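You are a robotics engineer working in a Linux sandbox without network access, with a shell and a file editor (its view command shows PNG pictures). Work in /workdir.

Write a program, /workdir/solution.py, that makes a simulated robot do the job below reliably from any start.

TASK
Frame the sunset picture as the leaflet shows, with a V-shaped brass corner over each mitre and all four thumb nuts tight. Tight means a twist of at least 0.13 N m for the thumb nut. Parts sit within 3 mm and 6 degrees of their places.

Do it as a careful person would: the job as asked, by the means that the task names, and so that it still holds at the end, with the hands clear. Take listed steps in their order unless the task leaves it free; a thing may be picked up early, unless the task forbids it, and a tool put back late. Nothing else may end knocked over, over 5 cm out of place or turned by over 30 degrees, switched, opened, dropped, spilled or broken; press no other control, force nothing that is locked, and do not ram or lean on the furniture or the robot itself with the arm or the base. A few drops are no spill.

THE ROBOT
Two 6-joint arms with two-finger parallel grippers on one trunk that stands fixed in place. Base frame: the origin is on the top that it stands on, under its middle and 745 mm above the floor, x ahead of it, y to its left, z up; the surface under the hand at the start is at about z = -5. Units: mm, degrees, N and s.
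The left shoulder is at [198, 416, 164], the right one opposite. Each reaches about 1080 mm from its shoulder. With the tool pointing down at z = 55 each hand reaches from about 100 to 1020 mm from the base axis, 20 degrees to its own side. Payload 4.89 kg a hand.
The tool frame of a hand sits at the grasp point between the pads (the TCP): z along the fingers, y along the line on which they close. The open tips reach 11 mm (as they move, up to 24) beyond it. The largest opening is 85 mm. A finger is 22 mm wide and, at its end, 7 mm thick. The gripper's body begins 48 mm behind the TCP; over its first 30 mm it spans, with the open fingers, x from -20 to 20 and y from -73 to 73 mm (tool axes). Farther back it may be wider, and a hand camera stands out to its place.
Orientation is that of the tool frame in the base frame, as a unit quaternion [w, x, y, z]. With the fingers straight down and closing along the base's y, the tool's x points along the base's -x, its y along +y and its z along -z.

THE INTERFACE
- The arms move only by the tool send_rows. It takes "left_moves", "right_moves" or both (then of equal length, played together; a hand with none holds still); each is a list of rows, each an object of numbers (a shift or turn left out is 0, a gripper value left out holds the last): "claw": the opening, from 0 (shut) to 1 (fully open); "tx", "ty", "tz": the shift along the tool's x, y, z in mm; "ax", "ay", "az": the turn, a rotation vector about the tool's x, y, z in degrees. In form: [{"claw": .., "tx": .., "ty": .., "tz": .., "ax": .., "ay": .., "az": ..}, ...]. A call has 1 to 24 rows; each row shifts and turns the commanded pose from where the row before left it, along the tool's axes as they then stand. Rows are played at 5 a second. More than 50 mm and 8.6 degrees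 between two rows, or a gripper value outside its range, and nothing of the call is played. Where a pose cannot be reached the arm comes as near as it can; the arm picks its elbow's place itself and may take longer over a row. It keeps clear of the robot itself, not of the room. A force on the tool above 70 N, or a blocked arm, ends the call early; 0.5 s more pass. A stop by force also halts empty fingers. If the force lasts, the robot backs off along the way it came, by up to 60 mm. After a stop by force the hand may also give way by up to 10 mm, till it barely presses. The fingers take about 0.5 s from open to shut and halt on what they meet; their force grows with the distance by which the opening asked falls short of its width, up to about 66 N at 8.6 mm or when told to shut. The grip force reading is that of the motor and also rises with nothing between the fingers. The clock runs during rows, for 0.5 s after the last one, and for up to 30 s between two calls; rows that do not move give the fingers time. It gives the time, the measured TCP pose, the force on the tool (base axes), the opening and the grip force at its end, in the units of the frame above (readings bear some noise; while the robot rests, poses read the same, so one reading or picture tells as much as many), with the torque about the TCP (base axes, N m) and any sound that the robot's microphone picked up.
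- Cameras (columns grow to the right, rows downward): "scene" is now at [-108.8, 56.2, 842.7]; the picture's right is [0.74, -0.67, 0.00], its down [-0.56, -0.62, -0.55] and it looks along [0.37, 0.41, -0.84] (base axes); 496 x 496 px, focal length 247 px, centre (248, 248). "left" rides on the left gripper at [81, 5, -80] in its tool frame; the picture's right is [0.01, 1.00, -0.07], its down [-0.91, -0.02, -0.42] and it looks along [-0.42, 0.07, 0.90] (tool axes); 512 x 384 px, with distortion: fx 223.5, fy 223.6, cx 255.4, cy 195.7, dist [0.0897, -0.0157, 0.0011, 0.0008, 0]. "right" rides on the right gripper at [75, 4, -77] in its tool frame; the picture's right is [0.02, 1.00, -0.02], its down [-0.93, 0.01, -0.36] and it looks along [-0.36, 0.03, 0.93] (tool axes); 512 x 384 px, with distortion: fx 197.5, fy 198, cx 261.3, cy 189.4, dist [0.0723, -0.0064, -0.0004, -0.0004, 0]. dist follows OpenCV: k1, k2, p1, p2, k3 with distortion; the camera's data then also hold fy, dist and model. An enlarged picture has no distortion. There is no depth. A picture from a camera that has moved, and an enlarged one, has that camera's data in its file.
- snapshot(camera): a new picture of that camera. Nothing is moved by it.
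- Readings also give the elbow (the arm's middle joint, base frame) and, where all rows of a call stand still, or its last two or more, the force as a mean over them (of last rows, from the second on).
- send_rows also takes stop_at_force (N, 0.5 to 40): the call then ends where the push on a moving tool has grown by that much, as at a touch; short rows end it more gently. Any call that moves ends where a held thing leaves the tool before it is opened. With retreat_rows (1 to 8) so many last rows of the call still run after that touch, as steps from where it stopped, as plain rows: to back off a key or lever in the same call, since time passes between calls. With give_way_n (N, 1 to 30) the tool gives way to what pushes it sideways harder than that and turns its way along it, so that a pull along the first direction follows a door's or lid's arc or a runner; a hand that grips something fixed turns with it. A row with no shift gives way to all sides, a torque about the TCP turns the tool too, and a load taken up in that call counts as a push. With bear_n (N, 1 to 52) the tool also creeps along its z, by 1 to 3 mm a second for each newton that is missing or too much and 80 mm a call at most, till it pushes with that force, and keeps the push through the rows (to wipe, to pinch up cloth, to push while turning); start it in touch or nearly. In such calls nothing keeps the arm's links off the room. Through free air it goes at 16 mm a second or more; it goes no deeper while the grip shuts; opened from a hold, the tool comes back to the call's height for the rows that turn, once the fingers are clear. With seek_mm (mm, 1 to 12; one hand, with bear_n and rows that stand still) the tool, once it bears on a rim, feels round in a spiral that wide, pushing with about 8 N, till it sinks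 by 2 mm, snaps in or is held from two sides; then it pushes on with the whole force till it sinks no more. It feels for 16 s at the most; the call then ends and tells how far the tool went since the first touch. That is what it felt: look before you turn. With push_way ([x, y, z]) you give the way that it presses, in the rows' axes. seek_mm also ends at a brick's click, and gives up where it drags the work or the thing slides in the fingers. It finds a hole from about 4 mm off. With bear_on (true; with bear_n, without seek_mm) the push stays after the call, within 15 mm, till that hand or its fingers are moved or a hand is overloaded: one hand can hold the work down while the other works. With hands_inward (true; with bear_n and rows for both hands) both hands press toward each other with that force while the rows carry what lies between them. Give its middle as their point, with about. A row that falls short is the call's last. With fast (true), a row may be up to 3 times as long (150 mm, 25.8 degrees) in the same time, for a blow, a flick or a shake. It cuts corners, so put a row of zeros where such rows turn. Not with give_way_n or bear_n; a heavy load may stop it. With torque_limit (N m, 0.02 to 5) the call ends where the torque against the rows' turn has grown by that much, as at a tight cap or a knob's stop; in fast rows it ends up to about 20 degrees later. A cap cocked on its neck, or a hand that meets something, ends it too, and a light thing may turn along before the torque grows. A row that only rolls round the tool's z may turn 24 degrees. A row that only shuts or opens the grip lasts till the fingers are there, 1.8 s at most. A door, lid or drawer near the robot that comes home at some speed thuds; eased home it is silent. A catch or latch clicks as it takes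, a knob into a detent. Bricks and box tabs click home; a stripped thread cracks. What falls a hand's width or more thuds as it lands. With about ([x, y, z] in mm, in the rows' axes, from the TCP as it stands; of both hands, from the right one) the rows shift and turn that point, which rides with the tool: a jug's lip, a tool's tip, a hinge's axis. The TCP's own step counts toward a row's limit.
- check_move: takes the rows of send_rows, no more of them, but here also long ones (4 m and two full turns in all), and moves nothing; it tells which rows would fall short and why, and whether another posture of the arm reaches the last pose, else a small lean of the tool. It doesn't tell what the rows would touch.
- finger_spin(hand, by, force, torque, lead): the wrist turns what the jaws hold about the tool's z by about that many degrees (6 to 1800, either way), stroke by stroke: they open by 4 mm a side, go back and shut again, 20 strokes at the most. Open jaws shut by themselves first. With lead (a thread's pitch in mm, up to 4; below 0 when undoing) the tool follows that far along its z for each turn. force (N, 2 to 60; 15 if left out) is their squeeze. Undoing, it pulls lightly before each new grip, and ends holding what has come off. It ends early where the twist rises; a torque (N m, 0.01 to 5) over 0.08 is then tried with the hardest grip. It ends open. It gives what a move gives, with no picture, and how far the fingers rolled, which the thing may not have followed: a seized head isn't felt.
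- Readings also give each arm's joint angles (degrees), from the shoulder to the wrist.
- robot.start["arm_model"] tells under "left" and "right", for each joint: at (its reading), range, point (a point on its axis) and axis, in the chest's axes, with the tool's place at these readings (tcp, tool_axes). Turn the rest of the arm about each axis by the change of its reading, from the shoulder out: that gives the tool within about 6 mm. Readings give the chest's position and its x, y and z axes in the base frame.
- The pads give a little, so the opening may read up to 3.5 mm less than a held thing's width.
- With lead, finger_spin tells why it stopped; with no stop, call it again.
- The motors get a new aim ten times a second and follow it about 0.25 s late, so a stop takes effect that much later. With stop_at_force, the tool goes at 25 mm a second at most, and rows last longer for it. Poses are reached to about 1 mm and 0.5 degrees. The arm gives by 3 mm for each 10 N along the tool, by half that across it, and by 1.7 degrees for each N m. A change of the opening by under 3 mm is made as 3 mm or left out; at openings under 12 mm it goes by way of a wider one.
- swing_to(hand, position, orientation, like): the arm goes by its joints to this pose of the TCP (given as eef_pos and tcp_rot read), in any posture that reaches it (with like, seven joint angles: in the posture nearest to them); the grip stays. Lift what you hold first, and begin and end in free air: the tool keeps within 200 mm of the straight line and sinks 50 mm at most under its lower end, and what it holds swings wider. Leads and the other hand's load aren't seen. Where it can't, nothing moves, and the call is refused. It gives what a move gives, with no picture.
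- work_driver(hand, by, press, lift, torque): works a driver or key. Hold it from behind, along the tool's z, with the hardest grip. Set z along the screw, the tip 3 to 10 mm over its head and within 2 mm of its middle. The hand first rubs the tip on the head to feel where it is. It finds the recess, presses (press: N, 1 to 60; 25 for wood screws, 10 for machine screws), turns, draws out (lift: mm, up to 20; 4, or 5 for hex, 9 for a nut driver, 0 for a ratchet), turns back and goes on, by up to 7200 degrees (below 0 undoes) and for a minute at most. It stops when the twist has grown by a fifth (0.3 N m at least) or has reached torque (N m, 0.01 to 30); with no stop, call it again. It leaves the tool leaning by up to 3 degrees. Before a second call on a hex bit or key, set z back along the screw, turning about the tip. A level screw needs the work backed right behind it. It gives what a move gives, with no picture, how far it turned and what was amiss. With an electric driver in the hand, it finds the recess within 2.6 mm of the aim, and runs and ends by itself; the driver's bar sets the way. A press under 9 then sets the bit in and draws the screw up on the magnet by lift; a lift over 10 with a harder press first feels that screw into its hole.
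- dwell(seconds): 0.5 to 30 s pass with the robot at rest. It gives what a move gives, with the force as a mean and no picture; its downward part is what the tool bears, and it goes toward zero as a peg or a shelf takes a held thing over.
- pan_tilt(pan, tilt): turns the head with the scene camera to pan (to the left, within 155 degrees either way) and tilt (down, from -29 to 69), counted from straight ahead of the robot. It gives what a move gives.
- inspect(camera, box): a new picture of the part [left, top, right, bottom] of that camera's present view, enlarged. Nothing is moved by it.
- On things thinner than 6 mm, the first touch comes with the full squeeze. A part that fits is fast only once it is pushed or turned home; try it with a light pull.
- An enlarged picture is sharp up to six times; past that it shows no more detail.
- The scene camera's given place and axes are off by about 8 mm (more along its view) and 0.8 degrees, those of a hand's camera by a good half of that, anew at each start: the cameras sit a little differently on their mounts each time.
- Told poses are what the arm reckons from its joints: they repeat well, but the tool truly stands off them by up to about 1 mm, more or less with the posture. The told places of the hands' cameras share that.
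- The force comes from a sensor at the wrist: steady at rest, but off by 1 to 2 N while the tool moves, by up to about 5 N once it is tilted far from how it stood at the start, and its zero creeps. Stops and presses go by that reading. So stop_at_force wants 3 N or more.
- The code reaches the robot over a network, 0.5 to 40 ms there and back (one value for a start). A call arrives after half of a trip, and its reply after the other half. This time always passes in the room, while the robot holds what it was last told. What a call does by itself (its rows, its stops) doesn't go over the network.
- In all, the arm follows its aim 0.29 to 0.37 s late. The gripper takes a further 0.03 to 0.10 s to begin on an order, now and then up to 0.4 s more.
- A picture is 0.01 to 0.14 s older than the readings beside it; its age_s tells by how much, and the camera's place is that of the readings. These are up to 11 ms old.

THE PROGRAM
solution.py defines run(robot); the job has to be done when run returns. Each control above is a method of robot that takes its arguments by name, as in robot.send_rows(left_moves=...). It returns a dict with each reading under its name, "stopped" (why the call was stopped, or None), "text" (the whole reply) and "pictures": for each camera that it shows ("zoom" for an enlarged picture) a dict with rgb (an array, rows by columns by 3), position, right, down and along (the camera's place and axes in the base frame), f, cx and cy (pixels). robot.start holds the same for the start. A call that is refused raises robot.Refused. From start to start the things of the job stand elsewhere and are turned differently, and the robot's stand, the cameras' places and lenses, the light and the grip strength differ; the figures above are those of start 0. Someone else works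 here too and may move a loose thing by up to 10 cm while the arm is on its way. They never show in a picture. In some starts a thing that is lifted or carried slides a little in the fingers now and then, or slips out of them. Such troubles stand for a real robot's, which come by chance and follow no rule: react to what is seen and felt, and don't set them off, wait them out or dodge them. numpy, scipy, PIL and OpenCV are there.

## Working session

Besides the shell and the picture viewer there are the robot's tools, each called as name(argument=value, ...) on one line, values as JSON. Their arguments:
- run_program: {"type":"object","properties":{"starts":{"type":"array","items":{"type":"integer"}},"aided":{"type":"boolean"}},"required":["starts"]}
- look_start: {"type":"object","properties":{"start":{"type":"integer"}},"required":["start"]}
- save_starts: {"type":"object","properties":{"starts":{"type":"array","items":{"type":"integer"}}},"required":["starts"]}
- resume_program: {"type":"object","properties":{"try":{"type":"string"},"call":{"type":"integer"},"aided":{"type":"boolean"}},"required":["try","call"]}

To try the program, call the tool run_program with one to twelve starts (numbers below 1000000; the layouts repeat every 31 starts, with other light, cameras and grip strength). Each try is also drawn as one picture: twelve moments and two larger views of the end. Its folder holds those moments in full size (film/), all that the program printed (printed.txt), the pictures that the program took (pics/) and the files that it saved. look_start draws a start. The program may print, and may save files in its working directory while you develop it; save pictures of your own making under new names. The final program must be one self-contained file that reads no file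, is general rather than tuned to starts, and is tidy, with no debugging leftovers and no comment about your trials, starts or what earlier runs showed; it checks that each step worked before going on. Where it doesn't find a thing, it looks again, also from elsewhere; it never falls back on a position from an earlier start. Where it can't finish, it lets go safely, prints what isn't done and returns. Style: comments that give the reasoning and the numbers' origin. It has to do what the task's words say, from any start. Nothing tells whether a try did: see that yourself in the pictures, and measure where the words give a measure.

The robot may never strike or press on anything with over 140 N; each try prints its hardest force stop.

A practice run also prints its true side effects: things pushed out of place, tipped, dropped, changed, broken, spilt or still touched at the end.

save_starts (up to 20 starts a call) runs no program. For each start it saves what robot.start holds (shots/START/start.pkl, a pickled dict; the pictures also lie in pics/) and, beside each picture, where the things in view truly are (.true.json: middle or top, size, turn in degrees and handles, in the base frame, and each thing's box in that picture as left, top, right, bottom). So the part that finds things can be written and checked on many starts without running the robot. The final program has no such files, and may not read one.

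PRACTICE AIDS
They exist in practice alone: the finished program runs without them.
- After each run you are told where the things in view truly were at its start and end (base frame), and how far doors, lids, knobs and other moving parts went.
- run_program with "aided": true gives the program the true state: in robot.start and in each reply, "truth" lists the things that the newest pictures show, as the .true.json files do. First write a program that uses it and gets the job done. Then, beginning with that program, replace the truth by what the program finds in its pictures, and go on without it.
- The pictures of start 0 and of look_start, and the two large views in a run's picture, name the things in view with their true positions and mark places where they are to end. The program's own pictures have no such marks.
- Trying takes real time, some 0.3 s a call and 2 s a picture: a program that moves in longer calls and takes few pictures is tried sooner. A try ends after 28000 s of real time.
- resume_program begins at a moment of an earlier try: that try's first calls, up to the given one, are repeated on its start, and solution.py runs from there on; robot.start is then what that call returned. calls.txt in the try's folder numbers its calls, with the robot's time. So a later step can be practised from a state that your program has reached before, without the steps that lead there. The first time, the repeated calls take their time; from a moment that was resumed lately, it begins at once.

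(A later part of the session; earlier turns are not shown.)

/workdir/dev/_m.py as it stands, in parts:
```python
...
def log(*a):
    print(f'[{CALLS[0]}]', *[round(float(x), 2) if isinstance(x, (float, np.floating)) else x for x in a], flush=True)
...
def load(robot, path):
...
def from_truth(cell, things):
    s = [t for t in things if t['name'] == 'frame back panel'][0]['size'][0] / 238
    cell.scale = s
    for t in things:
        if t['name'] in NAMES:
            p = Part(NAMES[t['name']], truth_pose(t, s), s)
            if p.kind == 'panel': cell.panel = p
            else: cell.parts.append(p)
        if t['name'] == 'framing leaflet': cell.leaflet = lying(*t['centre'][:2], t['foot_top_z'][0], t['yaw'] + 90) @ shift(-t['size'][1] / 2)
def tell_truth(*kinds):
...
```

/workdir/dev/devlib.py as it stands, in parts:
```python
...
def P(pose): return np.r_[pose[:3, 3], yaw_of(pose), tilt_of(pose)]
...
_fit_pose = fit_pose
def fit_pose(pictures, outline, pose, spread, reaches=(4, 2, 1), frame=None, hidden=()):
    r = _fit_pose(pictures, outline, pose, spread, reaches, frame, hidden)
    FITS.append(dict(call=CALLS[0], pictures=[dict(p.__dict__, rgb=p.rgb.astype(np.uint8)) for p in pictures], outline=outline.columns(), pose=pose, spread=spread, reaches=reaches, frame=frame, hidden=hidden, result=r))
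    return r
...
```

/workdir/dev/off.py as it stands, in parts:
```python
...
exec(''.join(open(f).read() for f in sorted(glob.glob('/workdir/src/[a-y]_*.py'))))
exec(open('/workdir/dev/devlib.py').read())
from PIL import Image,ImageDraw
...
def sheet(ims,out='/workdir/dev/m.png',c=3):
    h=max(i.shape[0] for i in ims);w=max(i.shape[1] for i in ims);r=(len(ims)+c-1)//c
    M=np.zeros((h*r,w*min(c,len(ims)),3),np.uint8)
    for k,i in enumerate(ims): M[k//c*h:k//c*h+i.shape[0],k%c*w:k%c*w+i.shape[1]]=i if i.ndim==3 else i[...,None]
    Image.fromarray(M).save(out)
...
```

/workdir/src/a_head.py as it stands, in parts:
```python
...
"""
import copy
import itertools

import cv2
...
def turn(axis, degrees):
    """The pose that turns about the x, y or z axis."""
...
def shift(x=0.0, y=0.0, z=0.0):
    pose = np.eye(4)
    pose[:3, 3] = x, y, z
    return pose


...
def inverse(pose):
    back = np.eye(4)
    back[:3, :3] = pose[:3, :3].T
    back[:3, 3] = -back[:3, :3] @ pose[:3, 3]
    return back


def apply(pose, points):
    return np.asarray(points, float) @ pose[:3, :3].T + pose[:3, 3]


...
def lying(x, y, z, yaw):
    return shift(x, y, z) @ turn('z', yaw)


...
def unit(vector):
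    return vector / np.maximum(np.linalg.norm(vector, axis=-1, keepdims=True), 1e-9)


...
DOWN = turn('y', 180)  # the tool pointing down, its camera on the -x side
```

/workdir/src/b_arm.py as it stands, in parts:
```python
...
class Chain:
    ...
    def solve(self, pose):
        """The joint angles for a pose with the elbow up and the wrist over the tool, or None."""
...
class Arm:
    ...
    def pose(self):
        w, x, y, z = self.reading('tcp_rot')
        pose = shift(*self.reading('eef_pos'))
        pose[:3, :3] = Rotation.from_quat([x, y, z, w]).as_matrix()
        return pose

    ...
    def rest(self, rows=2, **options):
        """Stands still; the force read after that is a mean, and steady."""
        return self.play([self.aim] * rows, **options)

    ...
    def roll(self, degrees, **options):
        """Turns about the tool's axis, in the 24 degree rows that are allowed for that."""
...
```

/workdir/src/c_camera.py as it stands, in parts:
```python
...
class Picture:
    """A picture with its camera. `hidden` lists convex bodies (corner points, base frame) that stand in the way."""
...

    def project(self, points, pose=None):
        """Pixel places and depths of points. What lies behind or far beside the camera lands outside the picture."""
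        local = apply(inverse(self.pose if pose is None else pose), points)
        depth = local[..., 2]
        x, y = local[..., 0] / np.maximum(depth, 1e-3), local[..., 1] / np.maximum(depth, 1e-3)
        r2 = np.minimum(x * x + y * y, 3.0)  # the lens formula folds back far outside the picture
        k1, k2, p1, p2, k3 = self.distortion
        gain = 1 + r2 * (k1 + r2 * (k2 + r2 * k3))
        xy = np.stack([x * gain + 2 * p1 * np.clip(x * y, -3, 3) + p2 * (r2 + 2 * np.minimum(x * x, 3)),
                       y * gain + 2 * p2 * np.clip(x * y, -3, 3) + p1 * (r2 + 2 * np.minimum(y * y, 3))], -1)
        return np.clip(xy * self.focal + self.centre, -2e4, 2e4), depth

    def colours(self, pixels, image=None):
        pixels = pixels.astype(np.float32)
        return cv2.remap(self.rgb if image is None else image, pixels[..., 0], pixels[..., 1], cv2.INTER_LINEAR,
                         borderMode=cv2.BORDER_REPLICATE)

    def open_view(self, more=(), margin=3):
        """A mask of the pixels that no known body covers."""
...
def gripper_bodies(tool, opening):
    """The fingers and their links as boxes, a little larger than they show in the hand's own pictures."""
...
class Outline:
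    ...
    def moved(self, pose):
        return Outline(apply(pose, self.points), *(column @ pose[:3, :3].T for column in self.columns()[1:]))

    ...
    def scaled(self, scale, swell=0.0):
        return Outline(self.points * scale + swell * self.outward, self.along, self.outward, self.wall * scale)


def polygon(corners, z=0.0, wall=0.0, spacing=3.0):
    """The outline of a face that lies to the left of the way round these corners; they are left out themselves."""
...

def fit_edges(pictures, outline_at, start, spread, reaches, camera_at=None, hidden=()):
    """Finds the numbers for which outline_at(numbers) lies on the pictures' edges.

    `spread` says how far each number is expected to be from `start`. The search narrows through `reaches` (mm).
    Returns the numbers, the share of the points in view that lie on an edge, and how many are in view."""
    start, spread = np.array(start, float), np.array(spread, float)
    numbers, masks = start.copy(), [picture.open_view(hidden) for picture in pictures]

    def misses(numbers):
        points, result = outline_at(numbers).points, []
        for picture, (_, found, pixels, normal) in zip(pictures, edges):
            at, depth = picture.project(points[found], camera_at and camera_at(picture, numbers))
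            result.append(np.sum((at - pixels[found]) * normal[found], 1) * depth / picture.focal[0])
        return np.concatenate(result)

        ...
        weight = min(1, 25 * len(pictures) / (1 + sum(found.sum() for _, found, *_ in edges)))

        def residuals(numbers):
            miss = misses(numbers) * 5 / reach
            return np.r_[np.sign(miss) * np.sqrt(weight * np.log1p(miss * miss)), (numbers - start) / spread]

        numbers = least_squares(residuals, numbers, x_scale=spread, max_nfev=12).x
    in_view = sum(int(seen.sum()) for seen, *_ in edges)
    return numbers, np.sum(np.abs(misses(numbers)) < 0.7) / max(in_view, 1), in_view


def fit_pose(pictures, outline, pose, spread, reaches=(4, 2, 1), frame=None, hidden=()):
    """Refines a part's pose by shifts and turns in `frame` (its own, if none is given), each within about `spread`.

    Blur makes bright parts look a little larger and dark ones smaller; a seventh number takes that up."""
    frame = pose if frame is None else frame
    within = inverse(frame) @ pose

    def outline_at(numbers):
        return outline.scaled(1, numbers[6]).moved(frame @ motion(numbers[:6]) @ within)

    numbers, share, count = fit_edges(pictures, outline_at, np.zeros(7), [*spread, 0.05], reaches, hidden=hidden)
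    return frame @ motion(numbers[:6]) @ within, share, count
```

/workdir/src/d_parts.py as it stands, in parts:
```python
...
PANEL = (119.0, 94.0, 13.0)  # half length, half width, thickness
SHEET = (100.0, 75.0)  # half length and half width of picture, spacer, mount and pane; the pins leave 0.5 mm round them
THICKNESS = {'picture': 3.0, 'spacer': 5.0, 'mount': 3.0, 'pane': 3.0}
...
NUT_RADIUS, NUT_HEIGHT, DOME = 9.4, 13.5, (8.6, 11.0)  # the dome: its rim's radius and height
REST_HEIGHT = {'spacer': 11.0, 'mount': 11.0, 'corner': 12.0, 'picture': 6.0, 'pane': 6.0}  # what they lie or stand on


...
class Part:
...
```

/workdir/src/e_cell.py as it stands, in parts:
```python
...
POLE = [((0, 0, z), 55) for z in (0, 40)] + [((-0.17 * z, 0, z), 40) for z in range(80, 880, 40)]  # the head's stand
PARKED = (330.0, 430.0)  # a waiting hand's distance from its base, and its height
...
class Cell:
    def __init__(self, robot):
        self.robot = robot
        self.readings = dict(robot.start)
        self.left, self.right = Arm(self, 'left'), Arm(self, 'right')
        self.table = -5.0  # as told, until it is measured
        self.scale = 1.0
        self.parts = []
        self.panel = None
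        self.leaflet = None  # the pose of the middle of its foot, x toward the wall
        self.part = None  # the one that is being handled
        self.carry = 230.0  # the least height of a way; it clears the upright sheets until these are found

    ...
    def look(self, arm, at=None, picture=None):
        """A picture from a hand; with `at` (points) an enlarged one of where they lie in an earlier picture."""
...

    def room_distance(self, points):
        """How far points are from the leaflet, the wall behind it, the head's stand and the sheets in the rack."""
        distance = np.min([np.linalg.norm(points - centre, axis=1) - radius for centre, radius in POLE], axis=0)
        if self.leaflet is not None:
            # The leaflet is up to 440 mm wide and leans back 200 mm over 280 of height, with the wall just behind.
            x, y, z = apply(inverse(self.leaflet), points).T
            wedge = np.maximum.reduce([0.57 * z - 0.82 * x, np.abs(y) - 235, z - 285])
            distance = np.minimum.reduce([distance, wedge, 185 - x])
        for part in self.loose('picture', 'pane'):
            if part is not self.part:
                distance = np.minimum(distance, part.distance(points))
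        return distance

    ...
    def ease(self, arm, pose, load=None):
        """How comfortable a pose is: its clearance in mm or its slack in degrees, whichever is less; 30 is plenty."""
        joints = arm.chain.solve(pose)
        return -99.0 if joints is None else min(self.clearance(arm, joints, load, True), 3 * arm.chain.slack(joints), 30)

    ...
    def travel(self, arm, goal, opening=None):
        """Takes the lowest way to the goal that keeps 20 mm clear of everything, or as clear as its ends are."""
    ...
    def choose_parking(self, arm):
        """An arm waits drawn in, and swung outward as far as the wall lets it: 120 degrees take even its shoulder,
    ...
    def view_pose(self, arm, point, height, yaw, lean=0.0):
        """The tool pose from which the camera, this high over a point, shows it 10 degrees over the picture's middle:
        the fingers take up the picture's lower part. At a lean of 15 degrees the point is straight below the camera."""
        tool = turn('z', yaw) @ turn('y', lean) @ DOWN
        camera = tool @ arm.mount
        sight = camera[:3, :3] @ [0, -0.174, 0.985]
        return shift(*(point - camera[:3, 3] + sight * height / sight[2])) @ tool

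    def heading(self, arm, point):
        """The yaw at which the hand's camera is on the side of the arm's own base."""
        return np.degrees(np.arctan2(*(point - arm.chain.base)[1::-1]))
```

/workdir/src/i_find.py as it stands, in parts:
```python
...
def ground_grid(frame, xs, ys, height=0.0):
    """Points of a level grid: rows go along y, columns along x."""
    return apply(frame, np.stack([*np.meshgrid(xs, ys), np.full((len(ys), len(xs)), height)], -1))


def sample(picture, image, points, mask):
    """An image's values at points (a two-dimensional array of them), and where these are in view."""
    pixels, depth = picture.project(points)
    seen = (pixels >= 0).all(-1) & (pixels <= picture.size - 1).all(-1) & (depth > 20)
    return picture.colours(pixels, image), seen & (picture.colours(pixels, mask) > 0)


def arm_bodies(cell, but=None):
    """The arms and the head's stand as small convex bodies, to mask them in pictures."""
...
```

```bash
cd /workdir && cat > dev/dat.py <<'E'
exec(open('/workdir/dev/off.py').read())
def dataset(path):
    D=pickle.load(open(glob.glob(f'/workdir/runs/{path}/data.pkl')[0],'rb'))
    class R: start=D['start']
    cell=Cell(R); from_truth(cell,D['things']); cell.table=cell.panel.pose[2,3]-13*cell.scale
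    pics={}
    for d in D['data']:
        cell.readings.update(d['readings'])
        if d['camera']=='scene': continue
        arm=cell.left; p=Picture(d['data'],hidden=gripper_bodies(arm.pose,arm.opening)+arm_bodies(cell,arm)); p.tool=arm.pose; p.tag=d['tag']; pics[d['tag']]=p
    for a in (cell.left,cell.right):
        a.parking=a.chain.solve(lying(*a.chain.base[:2],PARKED[1],cell.heading(a,a.pose[:3,3]))@shift(x=PARKED[0])@DOWN); cell.choose_parking(a)
    return cell,pics,D
SETS=[f'026_start{n}' for n in range(62,74) if n!=63]+['024_start0','024_start6','024_start12']
E
cat > dev/t2.py <<'E'
exec(open('/workdir/dev/dat.py').read())
import collections
ST=collections.defaultdict(list)
def feats(rgb):
    l=np.log(rgb+6); return np.stack([l.mean(-1),l[...,0]-l[...,2],l[...,1]-(l[...,0]+l[...,2])/2],-1)
for s in SETS:
    cell,pics,D=dataset(s); row=collections.defaultdict(list)
    for tag,p in pics.items():
        if not tag.startswith('survey'): continue
        mask=p.open_view().astype(np.float32); F=feats(p.rgb)
        v,seen=sample(p,F,ground_grid(cell.leaflet,np.arange(-420,-20,6.),np.arange(-450,600,6.),0),mask); v=v[seen]
        v=v[v[:,0]>np.percentile(v[:,0],70)-0.6]
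        mat=np.median(v[v[:,1]<np.percentile(v[:,1],40)],0); row['mat'].append(mat)
        for part in [cell.panel]+cell.parts:
            o=part.outline; o=o[(o.wall[:,2]<0)] if part.kind!='nut' else o[:48]
            pts=apply(part.pose,o.points-o.outward*{'nut':5,'panel':30,'corner':3.5}.get(part.kind,6))
            v,seen=sample(p,F,pts[None],mask)
            if seen.mean()>.8 and part.kind not in('picture','pane'): row[part.kind.split()[-1]].append(np.median(v[seen],0)-mat)
    print(s[-2:],' '.join('%s %s'%(k[:3],np.median(v,0).round(2)) for k,v in sorted(row.items())).replace('  ',' '))
    for k,v in row.items(): ST[k]+=v
for k,v in ST.items(): print(k,np.percentile(v,[3,25,50,75,97],axis=0).T.round(2).tolist())
print([[t['size'] for t in dataset(s)[2]['things'] if t['name']=='framing leaflet'] for s in SETS[:8]])
E
python3 dev/t2.py
```

```text
62 cor [-0.13 0.96 0.24] mat [ 4.77 -0.03 0.09] mou [0.39 0.23 0.03] nut [-0.24 1.01 0.27] pan [0.03 0.55 0.04] rai [-0.54 0.47 -0.04] spa [-0.71 0.02 -0.02]Traceback (most recent call last):
  File "/workdir/dev/t2.py", line 11, in <module>
    v,seen=sample(p,F,ground_grid(cell.leaflet,np.arange(-420,-20,6.),np.arange(-450,600,6.),0),mask); v=v[seen]
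                      ~~~~~~~~~~~^^^^^^^^^^^^^^^^^^^^^^^^^^^^^^^^^^^^^^^^^^^^^^^^^^^^^^^^^^^^^^
  File "<string>", line 1286, in ground_grid
  File "<string>", line 59, in apply
TypeError: 'NoneType' object is not subscriptable
```

```bash
cd /workdir && sed -i "s/^    pics={}/    pics={}; cell.true_leaflet=cell.leaflet\n    if cell.leaflet is None: cell.leaflet=D['leaflet']/" dev/dat.py && python3 dev/t2.py
```

```text
62 cor [-0.13 0.96 0.24] mat [ 4.77 -0.03 0.09] mou [0.39 0.23 0.03] nut [-0.24 1.01 0.27] pan [0.03 0.55 0.04] rai [-0.54 0.47 -0.04] spa [-0.71 0.02 -0.02]
64 cor [0.34 0.7 0.13] mat [ 4.8 -0.23 0.03] mou [0.44 0.27 0.03] nut [-0.09 0.91 0.23] pan [0.03 0.62 0.05] rai [-0.11 0.4 -0.02] spa [-0.46 0.08 -0.01]
65 cor [-0.23 1.  0.25] mat [ 4.9 -0.18 0.05] mou [0.29 0.25 0.02] nut [-0.23 0.78 0.14] pan [-0.01 0.64 0.07] rai [-0.41 0.44 -0.04] spa [-0.81 0.06 -0.01]
66 cor [0.02 0.99 0.22] mat [ 4.65 -0.12 0.03] mou [0.54 0.26 0.05] nut [-0.11 0.86 0.21] pan [0.05 0.57 0.05] rai [-0.3  0.46 -0.01] spa [-0.61 0.06 -0. ]
67 cor [-0.13 1.07 0.3 ] mat [ 4.88 -0.08 -0.06] mou [0.58 0.23 0.06] nut [-0.11 0.49 0.1 ] pan [-0.02 0.58 0.09] rai [-0.16 0.39 -0. ] spa [-0.75 0.06 0.03]
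68 cor [0.05 1.1 0.29] mat [ 4.8 -0.18 0.04] mou [0.42 0.24 0.05] nut [-0.3  1.31 0.39] pan [-0.06 0.59 0.08] rai [-0.32 0.42 -0.02] spa [-0.94 0.07 0. ]
69 cor [-0.01 0.98 0.16] mat [ 4.61 -0.02 0.07] mou [0.6 0.25 0.01] nut [-0.13 0.8  0.15] pan [0.19 0.64 0.02] rai [-0.21 0.49 -0.06] spa [-0.5  0.06 -0.02]
70 cor [0.35 0.74 0.2 ] mat [ 4.67 -0.14 0.03] mou [0.47 0.24 0.02] nut [-0.  0.85 0.17] pan [0.2 0.55 0.03] rai [-0.35 0.46 -0.04] spa [-0.85 0.07 -0.02]
71 cor [-0.19 1.  0.21] mat [ 4.91 -0.08 0.05] mou [0.24 0.22 0.01] nut [-0.13 0.42 0.08] pan [0.06 0.57 0.05] rai [-0.26 0.41 -0.05] spa [-0.66 0.02 -0.02]
72 cor [-0.36 1.16 0.27] mat [ 4.95 -0.09 0.05] mou [0.34 0.31 0.06] nut [-0.17 1.01 0.25] pan [-0.07 0.67 0.07] rai [-0.28 0.51 -0.03] spa [-0.85 0.11 -0. ]
73 cor [-0.04 0.89 0.19] mat [ 5.04 -0.1 -0.02] mou [0.3 0.22 0.02] nut [-0.26 0.53 0.12] pan [0.01 0.54 0.02] rai [-0.53 0.3 -0.06] spa [-0.75 0.03 -0.01]
t0 cor [0.03 0.99 0.27] mat [ 4.67 -0.01 -0.02] mou [0.53 0.21 0.03] nut [0.26 0.85 0.23] pan [0.17 0.54 0.08] rai [-0.28 0.34 -0.02] spa [-0.46 0.03 -0.01]
t6 cor [-0.11 0.89 0.16] mat [ 4.73 -0.16 0.05] mou [0.39 0.26 0.04] nut [-0.23 0.82 0.13] pan [0.06 0.58 0.06] rai [-0.15 0.34 -0.04] spa [-0.84 0.09 0.01]
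12 cor [-0.27 1.05 0.19] mat [ 4.82 -0.19 0.03] mou [0.31 0.27 0. ] nut [-0.27 0.64 0.09] pan [-0.05 0.59 0.02] rai [-0.4  0.15 -0.04] spa [-0.73 0.08 -0.04]
mat [[4.57, 4.69, 4.78, 4.9, 5.04], [-0.23, -0.18, -0.11, -0.08, -0.01], [-0.06, 0.03, 0.03, 0.05, 0.09]]
rail [[-0.89, -0.44, -0.31, -0.15, 0.02], [0.12, 0.34, 0.42, 0.48, 0.59], [-0.07, -0.05, -0.03, -0.02, -0.0]]
corner [[-0.36, -0.21, -0.04, 0.13, 0.74], [0.29, 0.86, 0.95, 1.05, 1.17], [0.05, 0.16, 0.21, 0.25, 0.31]]
nut [[-0.76, -0.28, -0.14, -0.02, 0.34], [0.33, 0.67, 0.82, 0.97, 1.29], [0.04, 0.12, 0.17, 0.23, 0.39]]
panel [[-0.1, -0.05, 0.02, 0.09, 0.23], [0.53, 0.55, 0.58, 0.62, 0.66], [0.02, 0.03, 0.05, 0.07, 0.09]]
spacer [[-0.93, -0.83, -0.74, -0.65, -0.46], [0.02, 0.04, 0.06, 0.08, 0.11], [-0.03, -0.02, -0.01, -0.0, 0.03]]
mount [[0.21, 0.31, 0.41, 0.53, 0.61], [0.21, 0.23, 0.25, 0.26, 0.29], [0.0, 0.02, 0.03, 0.04, 0.06]]
[[[408.0, 187.0, 258.0]], [], [[400.0, 184.0, 253.0]], [[431.0, 197.0, 272.0]], [], [], [[437.0, 201.0, 276.0]], []]
```

```bash
cd /workdir && cat > src/i_find.py <<'E'

# ---------------------------------------------------------------------------------------------------------------------
# Finding things. Pictures are laid on a level plane at the height of a thing's top, and its shape is slid over that.

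def sample(picture, image, points):
    """An image's values at points (a two-dimensional array of them), and where these are in view."""
    pixels, depth = picture.project(points)
    seen = (pixels >= 0).all(-1) & (pixels <= picture.size - 1).all(-1) & (depth > 20)
    return picture.colours(pixels, image), seen & (picture.colours(pixels, picture.clear) > 0)


def ground_grid(frame, xs, ys):
    """Points of a grid in a frame's x-y plane: rows go along y, columns along x."""
    return apply(frame, np.stack([*np.meshgrid(xs, ys), np.zeros((len(ys), len(xs)))], -1))


class Map:
    """Per-picture images merged on a level grid. Near and steep views count most; what no picture shows is zero."""

    def __init__(self, pictures, images, frame, half, step):
        self.frame, self.step = frame, step
        self.xs, self.ys = (np.arange(-h, h + 0.1, step) for h in half)
        self.points = ground_grid(frame, self.xs, self.ys)
        total = weights = 0
        for picture, image in zip(pictures, images):
            values, seen = sample(picture, image, self.points)
            ray = picture.place - self.points
            weight = seen * (1000 * ray[..., 2] / np.sum(ray * ray, -1)) ** 4
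            total, weights = total + weight * values, weights + weight
        self.seen = weights > 0
        self.values = np.float32(total / np.maximum(weights, 1e-12))

    def slide(self, plus, minus, yaws, least):
        """(score, pose) of the best places for a pattern: the mean under its `plus` less that under its `minus` points."""
        size = int(np.linalg.norm(np.r_[plus, minus][:, :2], axis=1).max() / self.step) + 2
        scores = []
        for yaw in yaws:
            kernel = np.zeros((2 * size + 1,) * 2, np.float32)
            for points, sign in ((plus, 1), (minus, -1)):
                columns, rows = (np.round(apply(turn('z', yaw), points)[:, :2] / self.step).astype(int) + size).T
                np.add.at(kernel, (rows, columns), sign / len(points))
            scores.append(cv2.filter2D(self.values, -1, kernel, borderType=cv2.BORDER_CONSTANT))
        best, turns = np.max(scores, 0), np.argmax(scores, 0)
        rows, columns = np.nonzero((best == maximum_filter(best, 1 + 2 * int(8 / self.step))) & (best > least))
        found = [(float(best[row, column]), self.frame @ lying(self.xs[column], self.ys[row], 0, yaws[turns[row, column]]))
                 for row, column in zip(rows, columns)]
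        return sorted(found, key=lambda item: -item[0])


def arm_bodies(cell, but=None):
    """The arms and the head's stand as small convex bodies, to mask them in pictures."""
    ball = unit(np.array([p for p in itertools.product((-1, 0, 1), repeat=3) if any(p)], float))[::2]
    spheres = POLE[:14]
    for arm in (cell.left, cell.right):
        keep = arm.chain.link < (5 if arm is but else 6)
        spheres += zip(arm.chain.spheres(arm.joints)[keep], arm.chain.radii[keep])
    bodies = [centre + 1.15 * radius * np.r_[ball, -ball] for centre, radius in spheres]
    return bodies + [body for arm in (cell.left, cell.right) for body in gripper_bodies(arm.pose, arm.opening)]


# The leaflet tells where the wall is and which way the kit is laid out.

def leaflet_places(cell, pictures):
    """(mark, pose) of what may be the leaflet: its foot is a step from mat to white paper, with print on the slope behind."""
    lights = [cv2.blur(np.log(picture.rgb.min(2) + 10), (2, 2)) for picture in pictures]  # white is bright in all colours
    along = np.arange(-190, 191, 5.0)
    foot = np.c_[0 * along, along, 0 * along]
    beyond = np.r_[foot[:12] - [0, 100, 0], foot[-12:] + [0, 100, 0]]  # the mat's own edge would go on there
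    places = []
    for picture, light in zip(pictures, lights):
        ground = Map([picture], [light], shift(650, 250, cell.table), (450, 900), 5)
        seen = cv2.erode(np.uint8(ground.seen), np.ones((5, 5)))
        ground.values = seen * np.clip((np.roll(ground.values, -1, 1) - np.roll(ground.values, 1, 1)) / 0.2, -1, 1)
        places += ground.slide(foot, np.r_[beyond, foot - [25, 0, 0]], np.arange(-50, 51, 2.0), 0.25)[:12]
    board = ground_grid(turn('y', -LEAFLET_SLOPE), np.arange(20, 300, 5.0), np.arange(-300, 301, 5.0))
    inside, beside = np.abs(board[..., 1]) < 190, np.abs(board[..., 1]) > 230
    marks = []
    for score, pose in places:
        evidence = []
        for picture, light in zip(pictures, lights):
            values, seen = sample(picture, light, apply(pose, board))
            if (seen & inside).mean() > 0.1:
                white = np.percentile(values[seen & inside], 85)
                paper = cv2.morphologyEx(np.where(seen, values, white), cv2.MORPH_CLOSE, np.ones((9, 9)))
                ink = np.minimum(cv2.blur(np.clip((paper - values) / 0.4, 0, 1) * seen, (5, 5)), 0.5)
                printed = np.sum((ink * (paper > white - 0.2))[seen & inside]) / inside.sum()
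                evidence.append(printed - ink[seen & beside].sum() / inside.sum())
        marks.append((score * sum(evidence), pose))
    return sorted(marks, key=lambda mark: -mark[0])


def fit_leaflet(pictures, pose):
    """The pose refined by the foot and the two sloping sides, and the share of them that shows."""
    sides = polygon([(300, 210), (0, 210), (0, -210), (300, -210)], spacing=6)
    sides = sides[sides.points[:, 0] < 299].moved(turn('y', -LEAFLET_SLOPE))

    def outline_at(numbers):
        return sides.scaled(numbers[3]).moved(pose @ lying(*numbers[:2], 0, numbers[2]))

    numbers, share, _ = fit_edges(pictures, outline_at, [0, 0, 0, 1], [15, 30, 3, 0.05], (40, 25, 14, 8, 4), tolerance=4)
    return pose @ lying(*numbers[:2], 0, numbers[2]), 210 * numbers[3], share


# The parts are told by their colour against the mat's, because the white balance differs from picture to picture.

# Ranges of lightness, warmth (red against blue) and green (against both), as logarithms; measured on each kind.
TONES = {'panel': ((-0.35, 0.45), (0.42, 0.85), (-0.01, 0.14)),
         'rail': ((-1.2, 0.1), (0.2, 0.68), (-0.14, 0.01)),
         'brass': ((-1.2, 1.2), (0.5, 2.5), (0.1, 0.7)),
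         'spacer': ((-1.5, -0.35), (-0.1, 0.2), (-0.08, 0.08)),
         'mount': ((0.15, 0.9), (0.13, 0.38), (-0.05, 0.1)),
         'mat': ((-0.5, 0.4), (-0.15, 0.13), (-0.06, 0.06))}
KIT = (-230.0, 60.0, 380.0, 680.0)  # the area that is searched, from the leaflet's foot: its middle and half sizes
# For each kind: its tones, half the width of its face, the turns to try, and the height of its underside.
LOOKS = {'panel': (('panel', 'rail'), 14, np.arange(0, 180, 3.0), PANEL[2]),
         'spacer': (('spacer',), 6, np.arange(0, 180, 3.0), 11), 'mount': (('mount',), 12, np.arange(0, 180, 3.0), 11),
         'long rail': (('rail',), 13, np.arange(0, 360, 3.0), 0), 'short rail': (('rail',), 13, np.arange(0, 360, 3.0), 0),
         'corner': (('brass',), 8, np.arange(0, 360, 8.0), 12), 'nut': (('brass',), 7, [0], 0)}


def tones_of(cell, picture):
    """Each pixel's tone less the mat's. The mat is the bluest of what lies before the leaflet and is not dark."""
    light = np.log(picture.rgb + 6)
    tones = np.dstack([light.mean(2), light[..., 0] - light[..., 2], light[..., 1] - (light[..., 0] + light[..., 2]) / 2])
    values, seen = sample(picture, tones, ground_grid(cell.leaflet, np.arange(-420, -20, 6.0), np.arange(-450, 600, 6.0)))
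    values = values[seen] if seen.sum() > 100 else tones.reshape(-1, 3)
    values = values[values[:, 0] >= np.percentile(values[:, 0], 70) - 0.6]
    return tones - np.median(values[values[:, 1] <= np.percentile(values[:, 1], 30)], axis=0)


def likeness(tones, names):
    """From 1 where a pixel has one of these tones to -1 where it is well outside of them."""
    soft = np.array([0.2, 0.12, 0.04])
    outside = [np.max(np.maximum(low - tones, tones - high) / soft, axis=2)
               for low, high in (np.transpose(TONES[name]) for name in names)]
    return np.float32(np.clip(-2 * np.min(outside, axis=0), -1, 1))


def search_area(cell, height, near):
    if near is None:
        frame, half = cell.leaflet @ shift(*KIT[:2]), KIT[2:]
    else:
        frame, half = shift(*near[:2]), (280, 280)  # a part's own size and the 100 mm that someone may move it by
    frame[2, 3] = cell.table + height
    return frame, half


def candidates(cell, pictures, kind, near=None):
    """(score, pose) of the places whose colours and shape fit this kind of part; the score goes up to 1."""
    names, width, yaws, under = LOOKS[kind]
    edges = Part(kind, np.eye(4), cell.scale).outline
    edges = edges[edges.wall[:, 2] < 0]
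    top = edges.points[0, 2]
    frame, half = search_area(cell, under * cell.scale + top, near)
    ground = Map(pictures, [likeness(tones_of(cell, picture), names) for picture in pictures], frame, half, 2)
    ground.values[cell.leaflet_distance(ground.points) < 0] = -1
    inner = np.concatenate([edges.points - share * width * edges.outward for share in (0.3, 0.6, 1)])
    outer = np.concatenate([edges.points + out * edges.outward for out in (3, 6)])
    return [(score / 2, pose @ shift(z=-top)) for score, pose in ground.slide(inner, outer, yaws, 0.5)]


def picture_candidates(cell, pictures, near=None):
    """(score, pose) of the places where a bright line lies at the height of the upright picture's top edge."""
    a, b = np.array(SHEET) * cell.scale
    frame, half = search_area(cell, RACK_FLOOR * cell.scale + 2 * b, near)
    ridges = []
    for picture in pictures:
        light = np.log(picture.rgb.mean(2) + 6)
        ridges.append(np.clip((light - cv2.morphologyEx(light, cv2.MORPH_OPEN, np.ones((7, 7)))) / 0.1, 0, 1))
    ground = Map(pictures, ridges, frame, half, 2)
    ground.values = cv2.blur(ground.values, (2, 2))
    line = np.c_[np.linspace(-a, a, 100), np.zeros((100, 2))]
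    around = np.r_[line[::2] + [0, 12, 0], line[::2] - [0, 12, 0], line[:12] - [30, 0, 0], line[-12:] + [30, 0, 0]]
    return [(score, pose @ turn('x', 90) @ shift(y=-b, z=-THICKNESS['picture'] * cell.scale / 2))
            for score, pose in ground.slide(line, around, np.arange(0, 180, 1.5), 0.15)]


def view(cell, arm, point, height, directions):
    """A picture of a point, from the first of these directions (yaw, lean) that leaves the arm room; or None."""
    for yaw, lean in directions:
        pose = cell.view_pose(arm, point, height, yaw, lean)
        if cell.ease(arm, pose) > 20:
            try:
                cell.travel(arm, pose, opening=85)
            except Trouble:
                continue
            arm.rest(1)
            picture = cell.look(arm)
            picture.hidden += arm_bodies(cell, arm)
            return picture
    return None


def directions(yaws, leans):
    return [(yaw, lean) for lean in leans for yaw in yaws]
E
python3 - <<'E'
s=open('/workdir/src/c_camera.py').read()
s=s.replace('''    def project(self, points, pose=None):''','''    @functools.cached_property
    def clear(self):
        return self.open_view(margin=1).astype(np.float32)

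    def project(self, points, pose=None):''')
s=s.replace("camera_at=None, hidden=()):","camera_at=None, hidden=(), tolerance=0.7):")
s=s.replace("np.abs(misses(numbers)) < 0.7)","np.abs(misses(numbers)) < tolerance)")
s=s.replace("frame=None, hidden=()):\n    \"\"\"Refines","frame=None, hidden=(), tolerance=0.7):\n    \"\"\"Refines")
s=s.replace("[*spread, 0.05], reaches, hidden=hidden)","[*spread, 0.05], reaches, None, hidden, tolerance)")
open('/workdir/src/c_camera.py','w').write(s)
s=open('/workdir/src/a_head.py').read()
s=s.replace("import copy\n","import copy\nimport functools\n")
open('/workdir/src/a_head.py','w').write(s)
s=open('/workdir/src/d_parts.py').read()
s=s.replace('''REST_HEIGHT = {'spacer': 11.0, 'mount': 11.0, 'corner': 12.0, 'picture': 6.0, 'pane': 6.0}  # what they lie or stand on
''','''RACK_FLOOR = 6.0  # the height of the slots' bottom
LEAFLET_SLOPE = 54.0  # degrees from the level; it is 400 to 440 mm wide and up to 280 high
''')
open('/workdir/src/d_parts.py','w').write(s)
s=open('/workdir/src/e_cell.py').read()
s=s.replace('''    def room_distance(self, points):''','''    def leaflet_distance(self, points):
        x, y, z = np.moveaxis(apply(inverse(self.leaflet), points), -1, 0)
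        slope = np.radians(LEAFLET_SLOPE)
        wedge = np.maximum.reduce([np.cos(slope) * z - np.sin(slope) * x, np.abs(y) - self.leaflet_half, z - 285])
        return np.minimum(wedge, 185 - x)  # the wall is just behind its top

    def room_distance(self, points):''')
s=s.replace('''            # The leaflet is up to 440 mm wide and leans back 200 mm over 280 of height, with the wall just behind.
            x, y, z = apply(inverse(self.leaflet), points).T
            wedge = np.maximum.reduce([0.57 * z - 0.82 * x, np.abs(y) - 235, z - 285])
            distance = np.minimum.reduce([distance, wedge, 185 - x])
''','''            distance = np.minimum(distance, self.leaflet_distance(points))
''')
s=s.replace('''        self.part = None  # the one''','''        self.leaflet_half = 260.0  # half its width, with room for error until it is measured
        self.part = None  # the one''')
open('/workdir/src/e_cell.py','w').write(s)
s=open('/workdir/dev/devlib.py').read()
s=s.replace("def fit_pose(pictures, outline, pose, spread, reaches=(4, 2, 1), frame=None, hidden=()):\n    r = _fit_pose(pictures, outline, pose, spread, reaches, frame, hidden)","def fit_pose(pictures, outline, pose, spread, reaches=(4, 2, 1), frame=None, hidden=(), tolerance=0.7):\n    r = _fit_pose(pictures, outline, pose, spread, reaches, frame, hidden, tolerance)")
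s=s.replace("dict(p.__dict__, rgb=p.rgb.astype(np.uint8))","dict({k: v for k, v in p.__dict__.items() if k != 'clear'}, rgb=p.rgb.astype(np.uint8))")
open('/workdir/dev/devlib.py','w').write(s)
E
cat > dev/t3.py <<'E'
exec(open('/workdir/dev/dat.py').read())
S=[(n,pickle.load(open(f'/workdir/shots/{n}/start.pkl','rb'))) for n in range(34)]+[(n,pickle.load(open(f'/workdir/runs/026_start{n}/data.pkl','rb'))['start']) for n in range(62,74)]
T={}
for n in range(34):
    for f in glob.glob(f'/workdir/shots/{n}/pics/*.true.json'):
        tr=json.load(open(f)); tr=tr if isinstance(tr,list) else tr.get('things',tr)
        for t in tr:
            if t['name']=='framing leaflet': T[n%31]=lying(*t['centre'][:2], t['foot_top_z'][0], t['yaw'] + 90) @ shift(-t['size'][1] / 2)
for n,st in S:
    class R: start=st
    cell=Cell(R); t0=time.time()
    pics=[Picture(st['pictures'][k],hidden=arm_bodies(cell,getattr(cell,k,None))) for k in ('scene','left','right')]
    m=leaflet_places(cell,pics); best=m[0][1]
    other=next((a for a,p in m if np.linalg.norm((inverse(best)@p)[:2,3]*[1,.4])>50),0)
    pose,half,share=fit_leaflet(pics,best)
    e=lambda p: P(inverse(T[n%31])@p)[[0,1,3]].round(0) if n%31 in T else P(p)[[0,1,3]].round(0)
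    print(n,'%.2f %.2f'%(m[0][0],other),e(best),e(pose),'%.0f %.2f'%(half,share),end=' | ' if n%2==0 else '\n')
print(time.time()-t0)
E
python3 dev/t3.py
```

```text
0 0.08 0.03 [295. 900.  10.] [319. 920.   7.] 196 0.47 | 1 0.47 0.19 [525.   0.   6.] [545.   1.   5.] 203 0.57
2 0.53 0.20 [ 8.  4. -0.] [ 8.  5. -0.] 200 0.69 | 3 0.51 0.17 [23. -7. -0.] [71. 22. -3.] 200 0.45
4 0.56 0.33 [-13. -11.  -0.] [ 1. -7.  3.] 200 0.55 | 5 0.44 0.21 [ 2. -8.  0.] [1. 4. 0.] 222 0.78
6 0.46 0.28 [  1. -10.   1.] [ 9. -9.  0.] 193 0.66 | 7 0.45 0.19 [550. -70.  -6.] [558. -27.  -7.] 206 0.77
8 0.47 0.18 [545. 100.   4.] [555.  88.   5.] 199 0.68 | 9 0.32 0.21 [475.  25.   0.] [508.  47.  -5.] 190 0.39
10 0.61 0.25 [ -8. -19.   1.] [3. 7. 1.] 201 0.64 | 11 0.22 0.12 [560. 410.  -8.] [564. 423.  -8.] 196 0.57
12 0.34 0.21 [765. 400. -38.] [769. 385. -41.] 173 0.43 | 13 0.32 0.13 [540. 315.  -2.] [547. 325.  -4.] 186 0.54
14 0.45 0.29 [ 3. -6.  0.] [ 3. -4.  0.] 190 0.65 | 15 0.62 0.23 [550.  10.  -6.] [566.   0.  -6.] 195 0.75
16 0.49 0.18 [-0. -5. -1.] [ 4.  5. -0.] 210 0.75 | 17 0.51 0.20 [ 5. 22. -1.] [27. 12. -2.] 190 0.50
18 0.49 0.13 [4. 3. 1.] [10. 12. -0.] 200 0.72 | 19 0.36 0.16 [555.  75.   6.] [559.  72.   4.] 190 0.60
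20 0.60 0.10 [565. 105.  -6.] [560.  95.  -4.] 194 0.60 | 21 0.36 0.18 [555. 240.   2.] [572. 240.   4.] 185 0.55
22 0.36 0.14 [550. -70.   4.] [571. -49.   5.] 206 0.48 | 23 0.46 0.20 [-1. -6. -0.] [6. 5. 0.] 212 0.83
24 0.66 0.28 [-16. -14.  -1.] [5. 8. 0.] 201 0.60 | 25 0.39 0.16 [-2. -8.  0.] [1. 7. 0.] 213 0.65
26 0.50 0.23 [540.  10.  -6.] [549.  24.  -6.] 222 0.75 | 27 0.52 0.22 [550.  35.  -4.] [551.  53.  -2.] 212 0.70
28 0.56 0.34 [520. 150.  -6.] [536. 144.  -7.] 210 0.62 | 29 0.32 0.20 [  9. -12.  -1.] [ 6.  5. -0.] 196 0.63
30 0.49 0.18 [-14. -29.   0.] [5. 1. 1.] 203 0.58 | 31 0.14 0.11 [285. 965.   8.] [313. 976.   7.] 191 0.46
32 0.57 0.19 [545. -25.   6.] [544.  -5.   5.] 203 0.70 | 33 0.42 0.24 [-11. -17.   2.] [ 1.  2. -2.] 196 0.58
62 0.18 0.08 [270. 905.  10.] [295. 937.   7.] 203 0.61 | 63 0.38 0.18 [545. -25.   6.] [543.  -0.   5.] 187 0.41
64 0.71 0.35 [ 1. 24.  2.] [ 3. 18. -0.] 182 0.69 | 65 0.54 0.21 [-12.   5.  -0.] [4. 9. 0.] 195 0.68
66 0.54 0.23 [ -8. -10.  -0.] [ 0.  3. -0.] 216 0.63 | 67 0.50 0.28 [ 22. -33.   0.] [ 36. -31.   3.] 171 0.49
68 0.59 0.25 [-2. 15.  1.] [12. -1.  1.] 201 0.68 | 69 0.44 0.24 [520. -60.  -6.] [543. -30.  -7.] 207 0.68
70 0.44 0.20 [530. 110.   4.] [542.  99.   5.] 202 0.65 | 71 0.41 0.18 [520. -10.   2.] [522. -22.   1.] 158 0.67
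72 0.36 0.15 [ -3. -14.  -1.] [3. 4. 1.] 194 0.64 | 73 0.33 0.09 [560. 445.  -6.] [580. 458.  -6.] 186 0.54
1.0804672241210938
```

```bash
cd /workdir && python3 - <<'E'
s=open('/workdir/src/i_find.py').read()
s=s.replace('''    sides = polygon([(300, 210), (0, 210), (0, -210), (300, -210)], spacing=6)
    sides = sides[sides.points[:, 0] < 299].moved(turn('y', -LEAFLET_SLOPE))
''','''    sides = polygon([(250, -210), (0, -210), (0, 210), (250, 210)], spacing=5)  # from outside: the print has edges too
    sides = sides[sides.points[:, 0] < 249].moved(turn('y', -LEAFLET_SLOPE))
''')
open('/workdir/src/i_find.py','w').write(s)
E
cat > dev/t3.py <<'E'
exec(open('/workdir/dev/dat.py').read())
ims=[]
for s in SETS:
    cell,pics,D=dataset(s); sv=[p for t,p in pics.items() if t.startswith('survey')]
    m=leaflet_places(cell,sv); best=m[0][1]
    other=next((a for a,p in m if np.linalg.norm((inverse(best)@p)[:2,3]*[1,.4])>50),0)
    out=[]
    for g in (best,D['leaflet']@shift(z=cell.table+5)):
        pose,half,share=fit_leaflet(sv,g); out.append((P(inverse(best if cell.true_leaflet is None else cell.true_leaflet)@pose)[[0,1,3]].round(1),round(half),round(share,2)))
    print(s,'%.2f %.2f'%(m[0][0],other),out,[t['size'][0]/2 for t in D['things'] if t['name']=='framing leaflet'])
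E
python3 dev/t3.py | sed 's/np.float64//g; s/array//g'
```

```text
026_start62 0.28 0.16 [(([-317.1,  370. ,   -7.8]), 193, (0.27)), (([ 1.8, -0. , -0. ]), 207, (0.88))] [204.0]
026_start64 0.27 0.24 [(([-10.1, -21.9,  -4.1]), 213, (0.27)), (([342.4, 149.2,  -4. ]), 205, (0.92))] []
026_start65 0.21 0.19 [(([-305.5,  512.3,    7.2]), 227, (0.48)), (([-2.2,  3.9,  0.2]), 202, (0.89))] [200.0]
026_start66 0.34 0.16 [(([-366.2,  309.9,    6. ]), 241, (0.4)), (([ 8.5,  4.1, -0.7]), 221, (0.86))] [215.5]
026_start67 0.32 0.27 [(([-29.6, -35.8,   1.7]), 229, (0.43)), (([ 296.7, -405.5,   -0.1]), 219, (0.85))] []
026_start68 0.35 0.33 [(([-25.8, -42.1,   9.8]), 217, (0.37)), (([322.3, 134.6,   3.2]), 207, (0.91))] []
026_start69 0.33 0.21 [(([-386.2,  344.7,    0.6]), 224, (0.22)), (([-0.1, -3.9,  0.2]), 221, (0.89))] [218.5]
026_start70 0.17 0.16 [(([-27.4, -35.7,   0.9]), 202, (0.29)), (([351.4, 156.9,   3.8]), 215, (0.9))] []
026_start71 0.26 0.20 [(([-303.2,  534.3,   -2.4]), 249, (0.63)), (([11.5,  0.1,  0.3]), 224, (0.83))] [214.0]
026_start72 0.26 0.24 [(([-312.6, -211.7,    0.4]), 218, (0.38)), (([ 6.5, -0.9,  0.5]), 214, (0.86))] [204.5]
026_start73 0.28 0.20 [(([ 0.3, 14.5, -0.4]), 220, (0.92)), (([  0. , -25.8,  -0.4]), 256, (0.68))] [214.5]
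024_start0 0.43 0.25 [(([-334.6,  390.3,   -5.8]), 207, (0.27)), (([6. , 2.6, 0. ]), 207, (0.99))] [204.0]
024_start6 0.22 0.22 [(([-344.4,  352.3,   -0.4]), 238, (0.58)), (([-2.7, -0. ,  0.3]), 204, (0.94))] [203.0]
024_start12 0.23 0.20 [(([-14.6, -26.8,   0.6]), 239, (0.32)), (([ 436.3, -357.1,   -6.2]), 215, (0.83))] []
```

```bash
cd /workdir && python3 - <<'E'
s=open('/workdir/src/i_find.py').read()
i=s.index("        evidence = []"); j=s.index("    return sorted(marks")
s=s[:i]+'''        printed = white = area = 0
        for picture, light in zip(pictures, lights):
            values, seen = sample(picture, light, apply(pose, board))
            if (seen & inside).mean() > 0.05:
                level = np.percentile(values[seen & inside], 85)
                paper = cv2.morphologyEx(np.where(seen, values, level), cv2.MORPH_CLOSE, np.ones((9, 9)))
                ink = np.minimum(cv2.blur(np.clip((paper - values) / 0.4, 0, 1) * seen, (5, 5)), 0.5)
                blank = seen & inside & (paper > level - 0.2)
                printed += ink[blank].sum() - ink[seen & beside].sum()
                white, area = white + blank.sum(), area + (seen & inside).sum()
        area = max(area, 0.6 * inside.sum())
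        marks.append((score * printed / area * (white / area) ** 2, pose))
'''+s[j:]
open('/workdir/src/i_find.py','w').write(s)
E
cat > dev/t3.py <<'E'
exec(open('/workdir/dev/dat.py').read())
def two(m):
    best=m[0][1]
    return '%.3f %.3f'%(m[0][0],next((a for a,p in m if np.linalg.norm((inverse(best)@p)[:2,3]*[1,.4])>70),0))
ref={}
for s in SETS:
    cell,pics,D=dataset(s); sv=[p for t,p in pics.items() if t.startswith('survey')]
    m=leaflet_places(cell,sv); best=m[0][1]
    true=fit_leaflet(sv,D['leaflet']@shift(z=cell.table+5))[0]; ref[int(s.split('start')[1])%31]=true
    pose,half,share=fit_leaflet(sv,best)
    print(s[-2:],two(m),P(inverse(true)@best)[[0,1,3]].round(),P(inverse(true)@pose)[[0,1,3]].round(),'%.2f'%share)
S=[(n,pickle.load(open(f'/workdir/shots/{n}/start.pkl','rb'))) for n in range(34)]+[(n,pickle.load(open(f'/workdir/runs/026_start{n}/data.pkl','rb'))['start']) for n in range(62,74)]
for i,(n,st) in enumerate(S):
    class R: start=st
    cell=Cell(R); t0=time.time()
    pics=[Picture(st['pictures'][k],hidden=arm_bodies(cell,getattr(cell,k,None))) for k in ('scene','left','right')]
    m=leaflet_places(cell,pics); best=m[0][1]
    print(n,two(m),P(inverse(ref.get(n%31,np.eye(4)))@best)[[0,1,3]].round(0),end=' | ' if i%4<3 else '\n')
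E
python3 dev/t3.py | sed 's/np.float64//g; s/array//g'
```

```text
62 0.091 0.060 [ 1. 17. -1.] [ 0. -0.  0.] 0.89
64 0.179 0.127 [ 0. 31.  0.] [-0.  0. -0.] 0.92
65 0.127 0.068 [ 1. 30. -0.] [ 0. -3. -0.] 0.98
66 0.105 0.062 [-1. 23. -1.] [ 0.  0. -0.] 0.87
67 0.158 0.116 [ 3. 30.  0.] [ 0. 23. -0.] 0.76
68 0.180 0.129 [-331. -146.   -3.] [-357. -156.    6.] 0.37
69 0.157 0.075 [-1. 30. -1.] [-0.  6. -0.] 0.86
70 0.108 0.056 [ 0. 23.  0.] [ 0. -0.  0.] 0.90
71 0.093 0.075 [-315.  537.   -1.] [-311.  536.   -3.] 0.63
72 0.088 0.085 [-1. 47.  1.] [-0. 60. -0.] 0.79
73 0.142 0.083 [-0. 72. -2.] [-0. 40.  0.] 0.92
t0 0.155 0.152 [-289.  375.   -3.] [-340.  388.   -6.] 0.27
t6 0.105 0.082 [ -1. -15.   1.] [ 0. -0.  0.] 0.94
12 0.185 0.129 [  2. -12.  -2.] [-0.  0. -0.] 0.83
0 0.035 0.028 [198. 299.   1.] | 1 0.134 0.061 [525.   0.   6.] | 2 0.200 0.034 [8. 1. 0.] | 3 0.187 0.062 [ 25. -11.  -0.]
4 0.201 0.035 [-21. -15.   1.] | 5 0.160 0.060 [  8. -10.   0.] | 6 0.162 0.083 [  4. -10.   1.] | 7 0.177 0.046 [ 10. -19.   1.]
8 0.183 0.045 [-6. -1.  0.] | 9 0.119 0.082 [-53.   1.  -1.] | 10 0.168 0.101 [-15. -18.   1.] | 11 0.108 0.097 [-413.  428.    6.]
12 0.210 0.192 [ 15. -21.   0.] | 13 0.118 0.040 [540. 315.  -2.] | 14 0.166 0.110 [535.  -5.   4.] | 15 0.256 0.042 [550.  10.  -6.]
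16 0.200 0.082 [ 535. -105.   -8.] | 17 0.204 0.051 [505.  60.   2.] | 18 0.172 0.030 [ 530. -100.   -4.] | 19 0.220 0.083 [555.  75.   6.]
20 0.191 0.025 [550.  75.  -4.] | 21 0.157 0.095 [555. 240.   2.] | 22 0.114 0.079 [550. -70.   4.] | 23 0.146 0.087 [515. -35.  -4.]
24 0.193 0.032 [525.  90.   4.] | 25 0.118 0.083 [520. -80.  -2.] | 26 0.163 0.081 [545.  25.  -6.] | 27 0.191 0.051 [550.  35.  -4.]
28 0.206 0.054 [540. 165.  -8.] | 29 0.106 0.085 [ 545. -110.   -8.] | 30 0.163 0.038 [535. -50.   6.] | 31 0.077 0.061 [-204.  375.    5.]
32 0.221 0.041 [545. -25.   6.] | 33 0.188 0.029 [-11. -20.   2.] | 62 0.101 0.074 [-215.  261.    7.] | 63 0.161 0.086 [545. -25.   6.]
64 0.222 0.042 [3. 1. 0.] | 65 0.200 0.042 [-10.   1.  -0.] | 66 0.162 0.047 [-16. -14.   1.] | 67 0.166 0.046 [ 28. -34.   0.]
68 0.188 0.061 [10.  9.  1.] | 69 0.151 0.092 [-21. -13.   1.] | 70 0.171 0.049 [-21.  10.   0.] | 71 0.139 0.095 [ -8. -35.   1.]
72 0.105 0.038 [ -9. -13.  -1.] | 73 0.198 0.076 [ 1. 12. -2.] | 
```

```bash
cd /workdir && cat > dev/t3.py <<'E'
exec(open('/workdir/dev/dat.py').read())
ims=[]
for s in SETS[:3]+SETS[5:7]+SETS[-1:]:
    cell,pics,D=dataset(s); sv=[p for t,p in pics.items() if t.startswith('survey')]
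    pose,half,share=fit_leaflet(sv,D['leaflet']@shift(z=cell.table+5))
    fr=pose@turn('y',-54); k=half/210
    g=ground_grid(fr,np.arange(-20,360,1.5)*k,np.arange(-250,250,1.5)*k)
    best=max(sv,key=lambda p:sample(p,p.rgb,g)[1].mean())
    v,seen=sample(best,best.rgb,g); ims.append(np.ascontiguousarray(np.uint8(v*seen[...,None]).transpose(1,0,2)[::-1,::-1]))
sheet(ims,c=3)
E
python3 dev/t3.py
```

```text
(no output)
```

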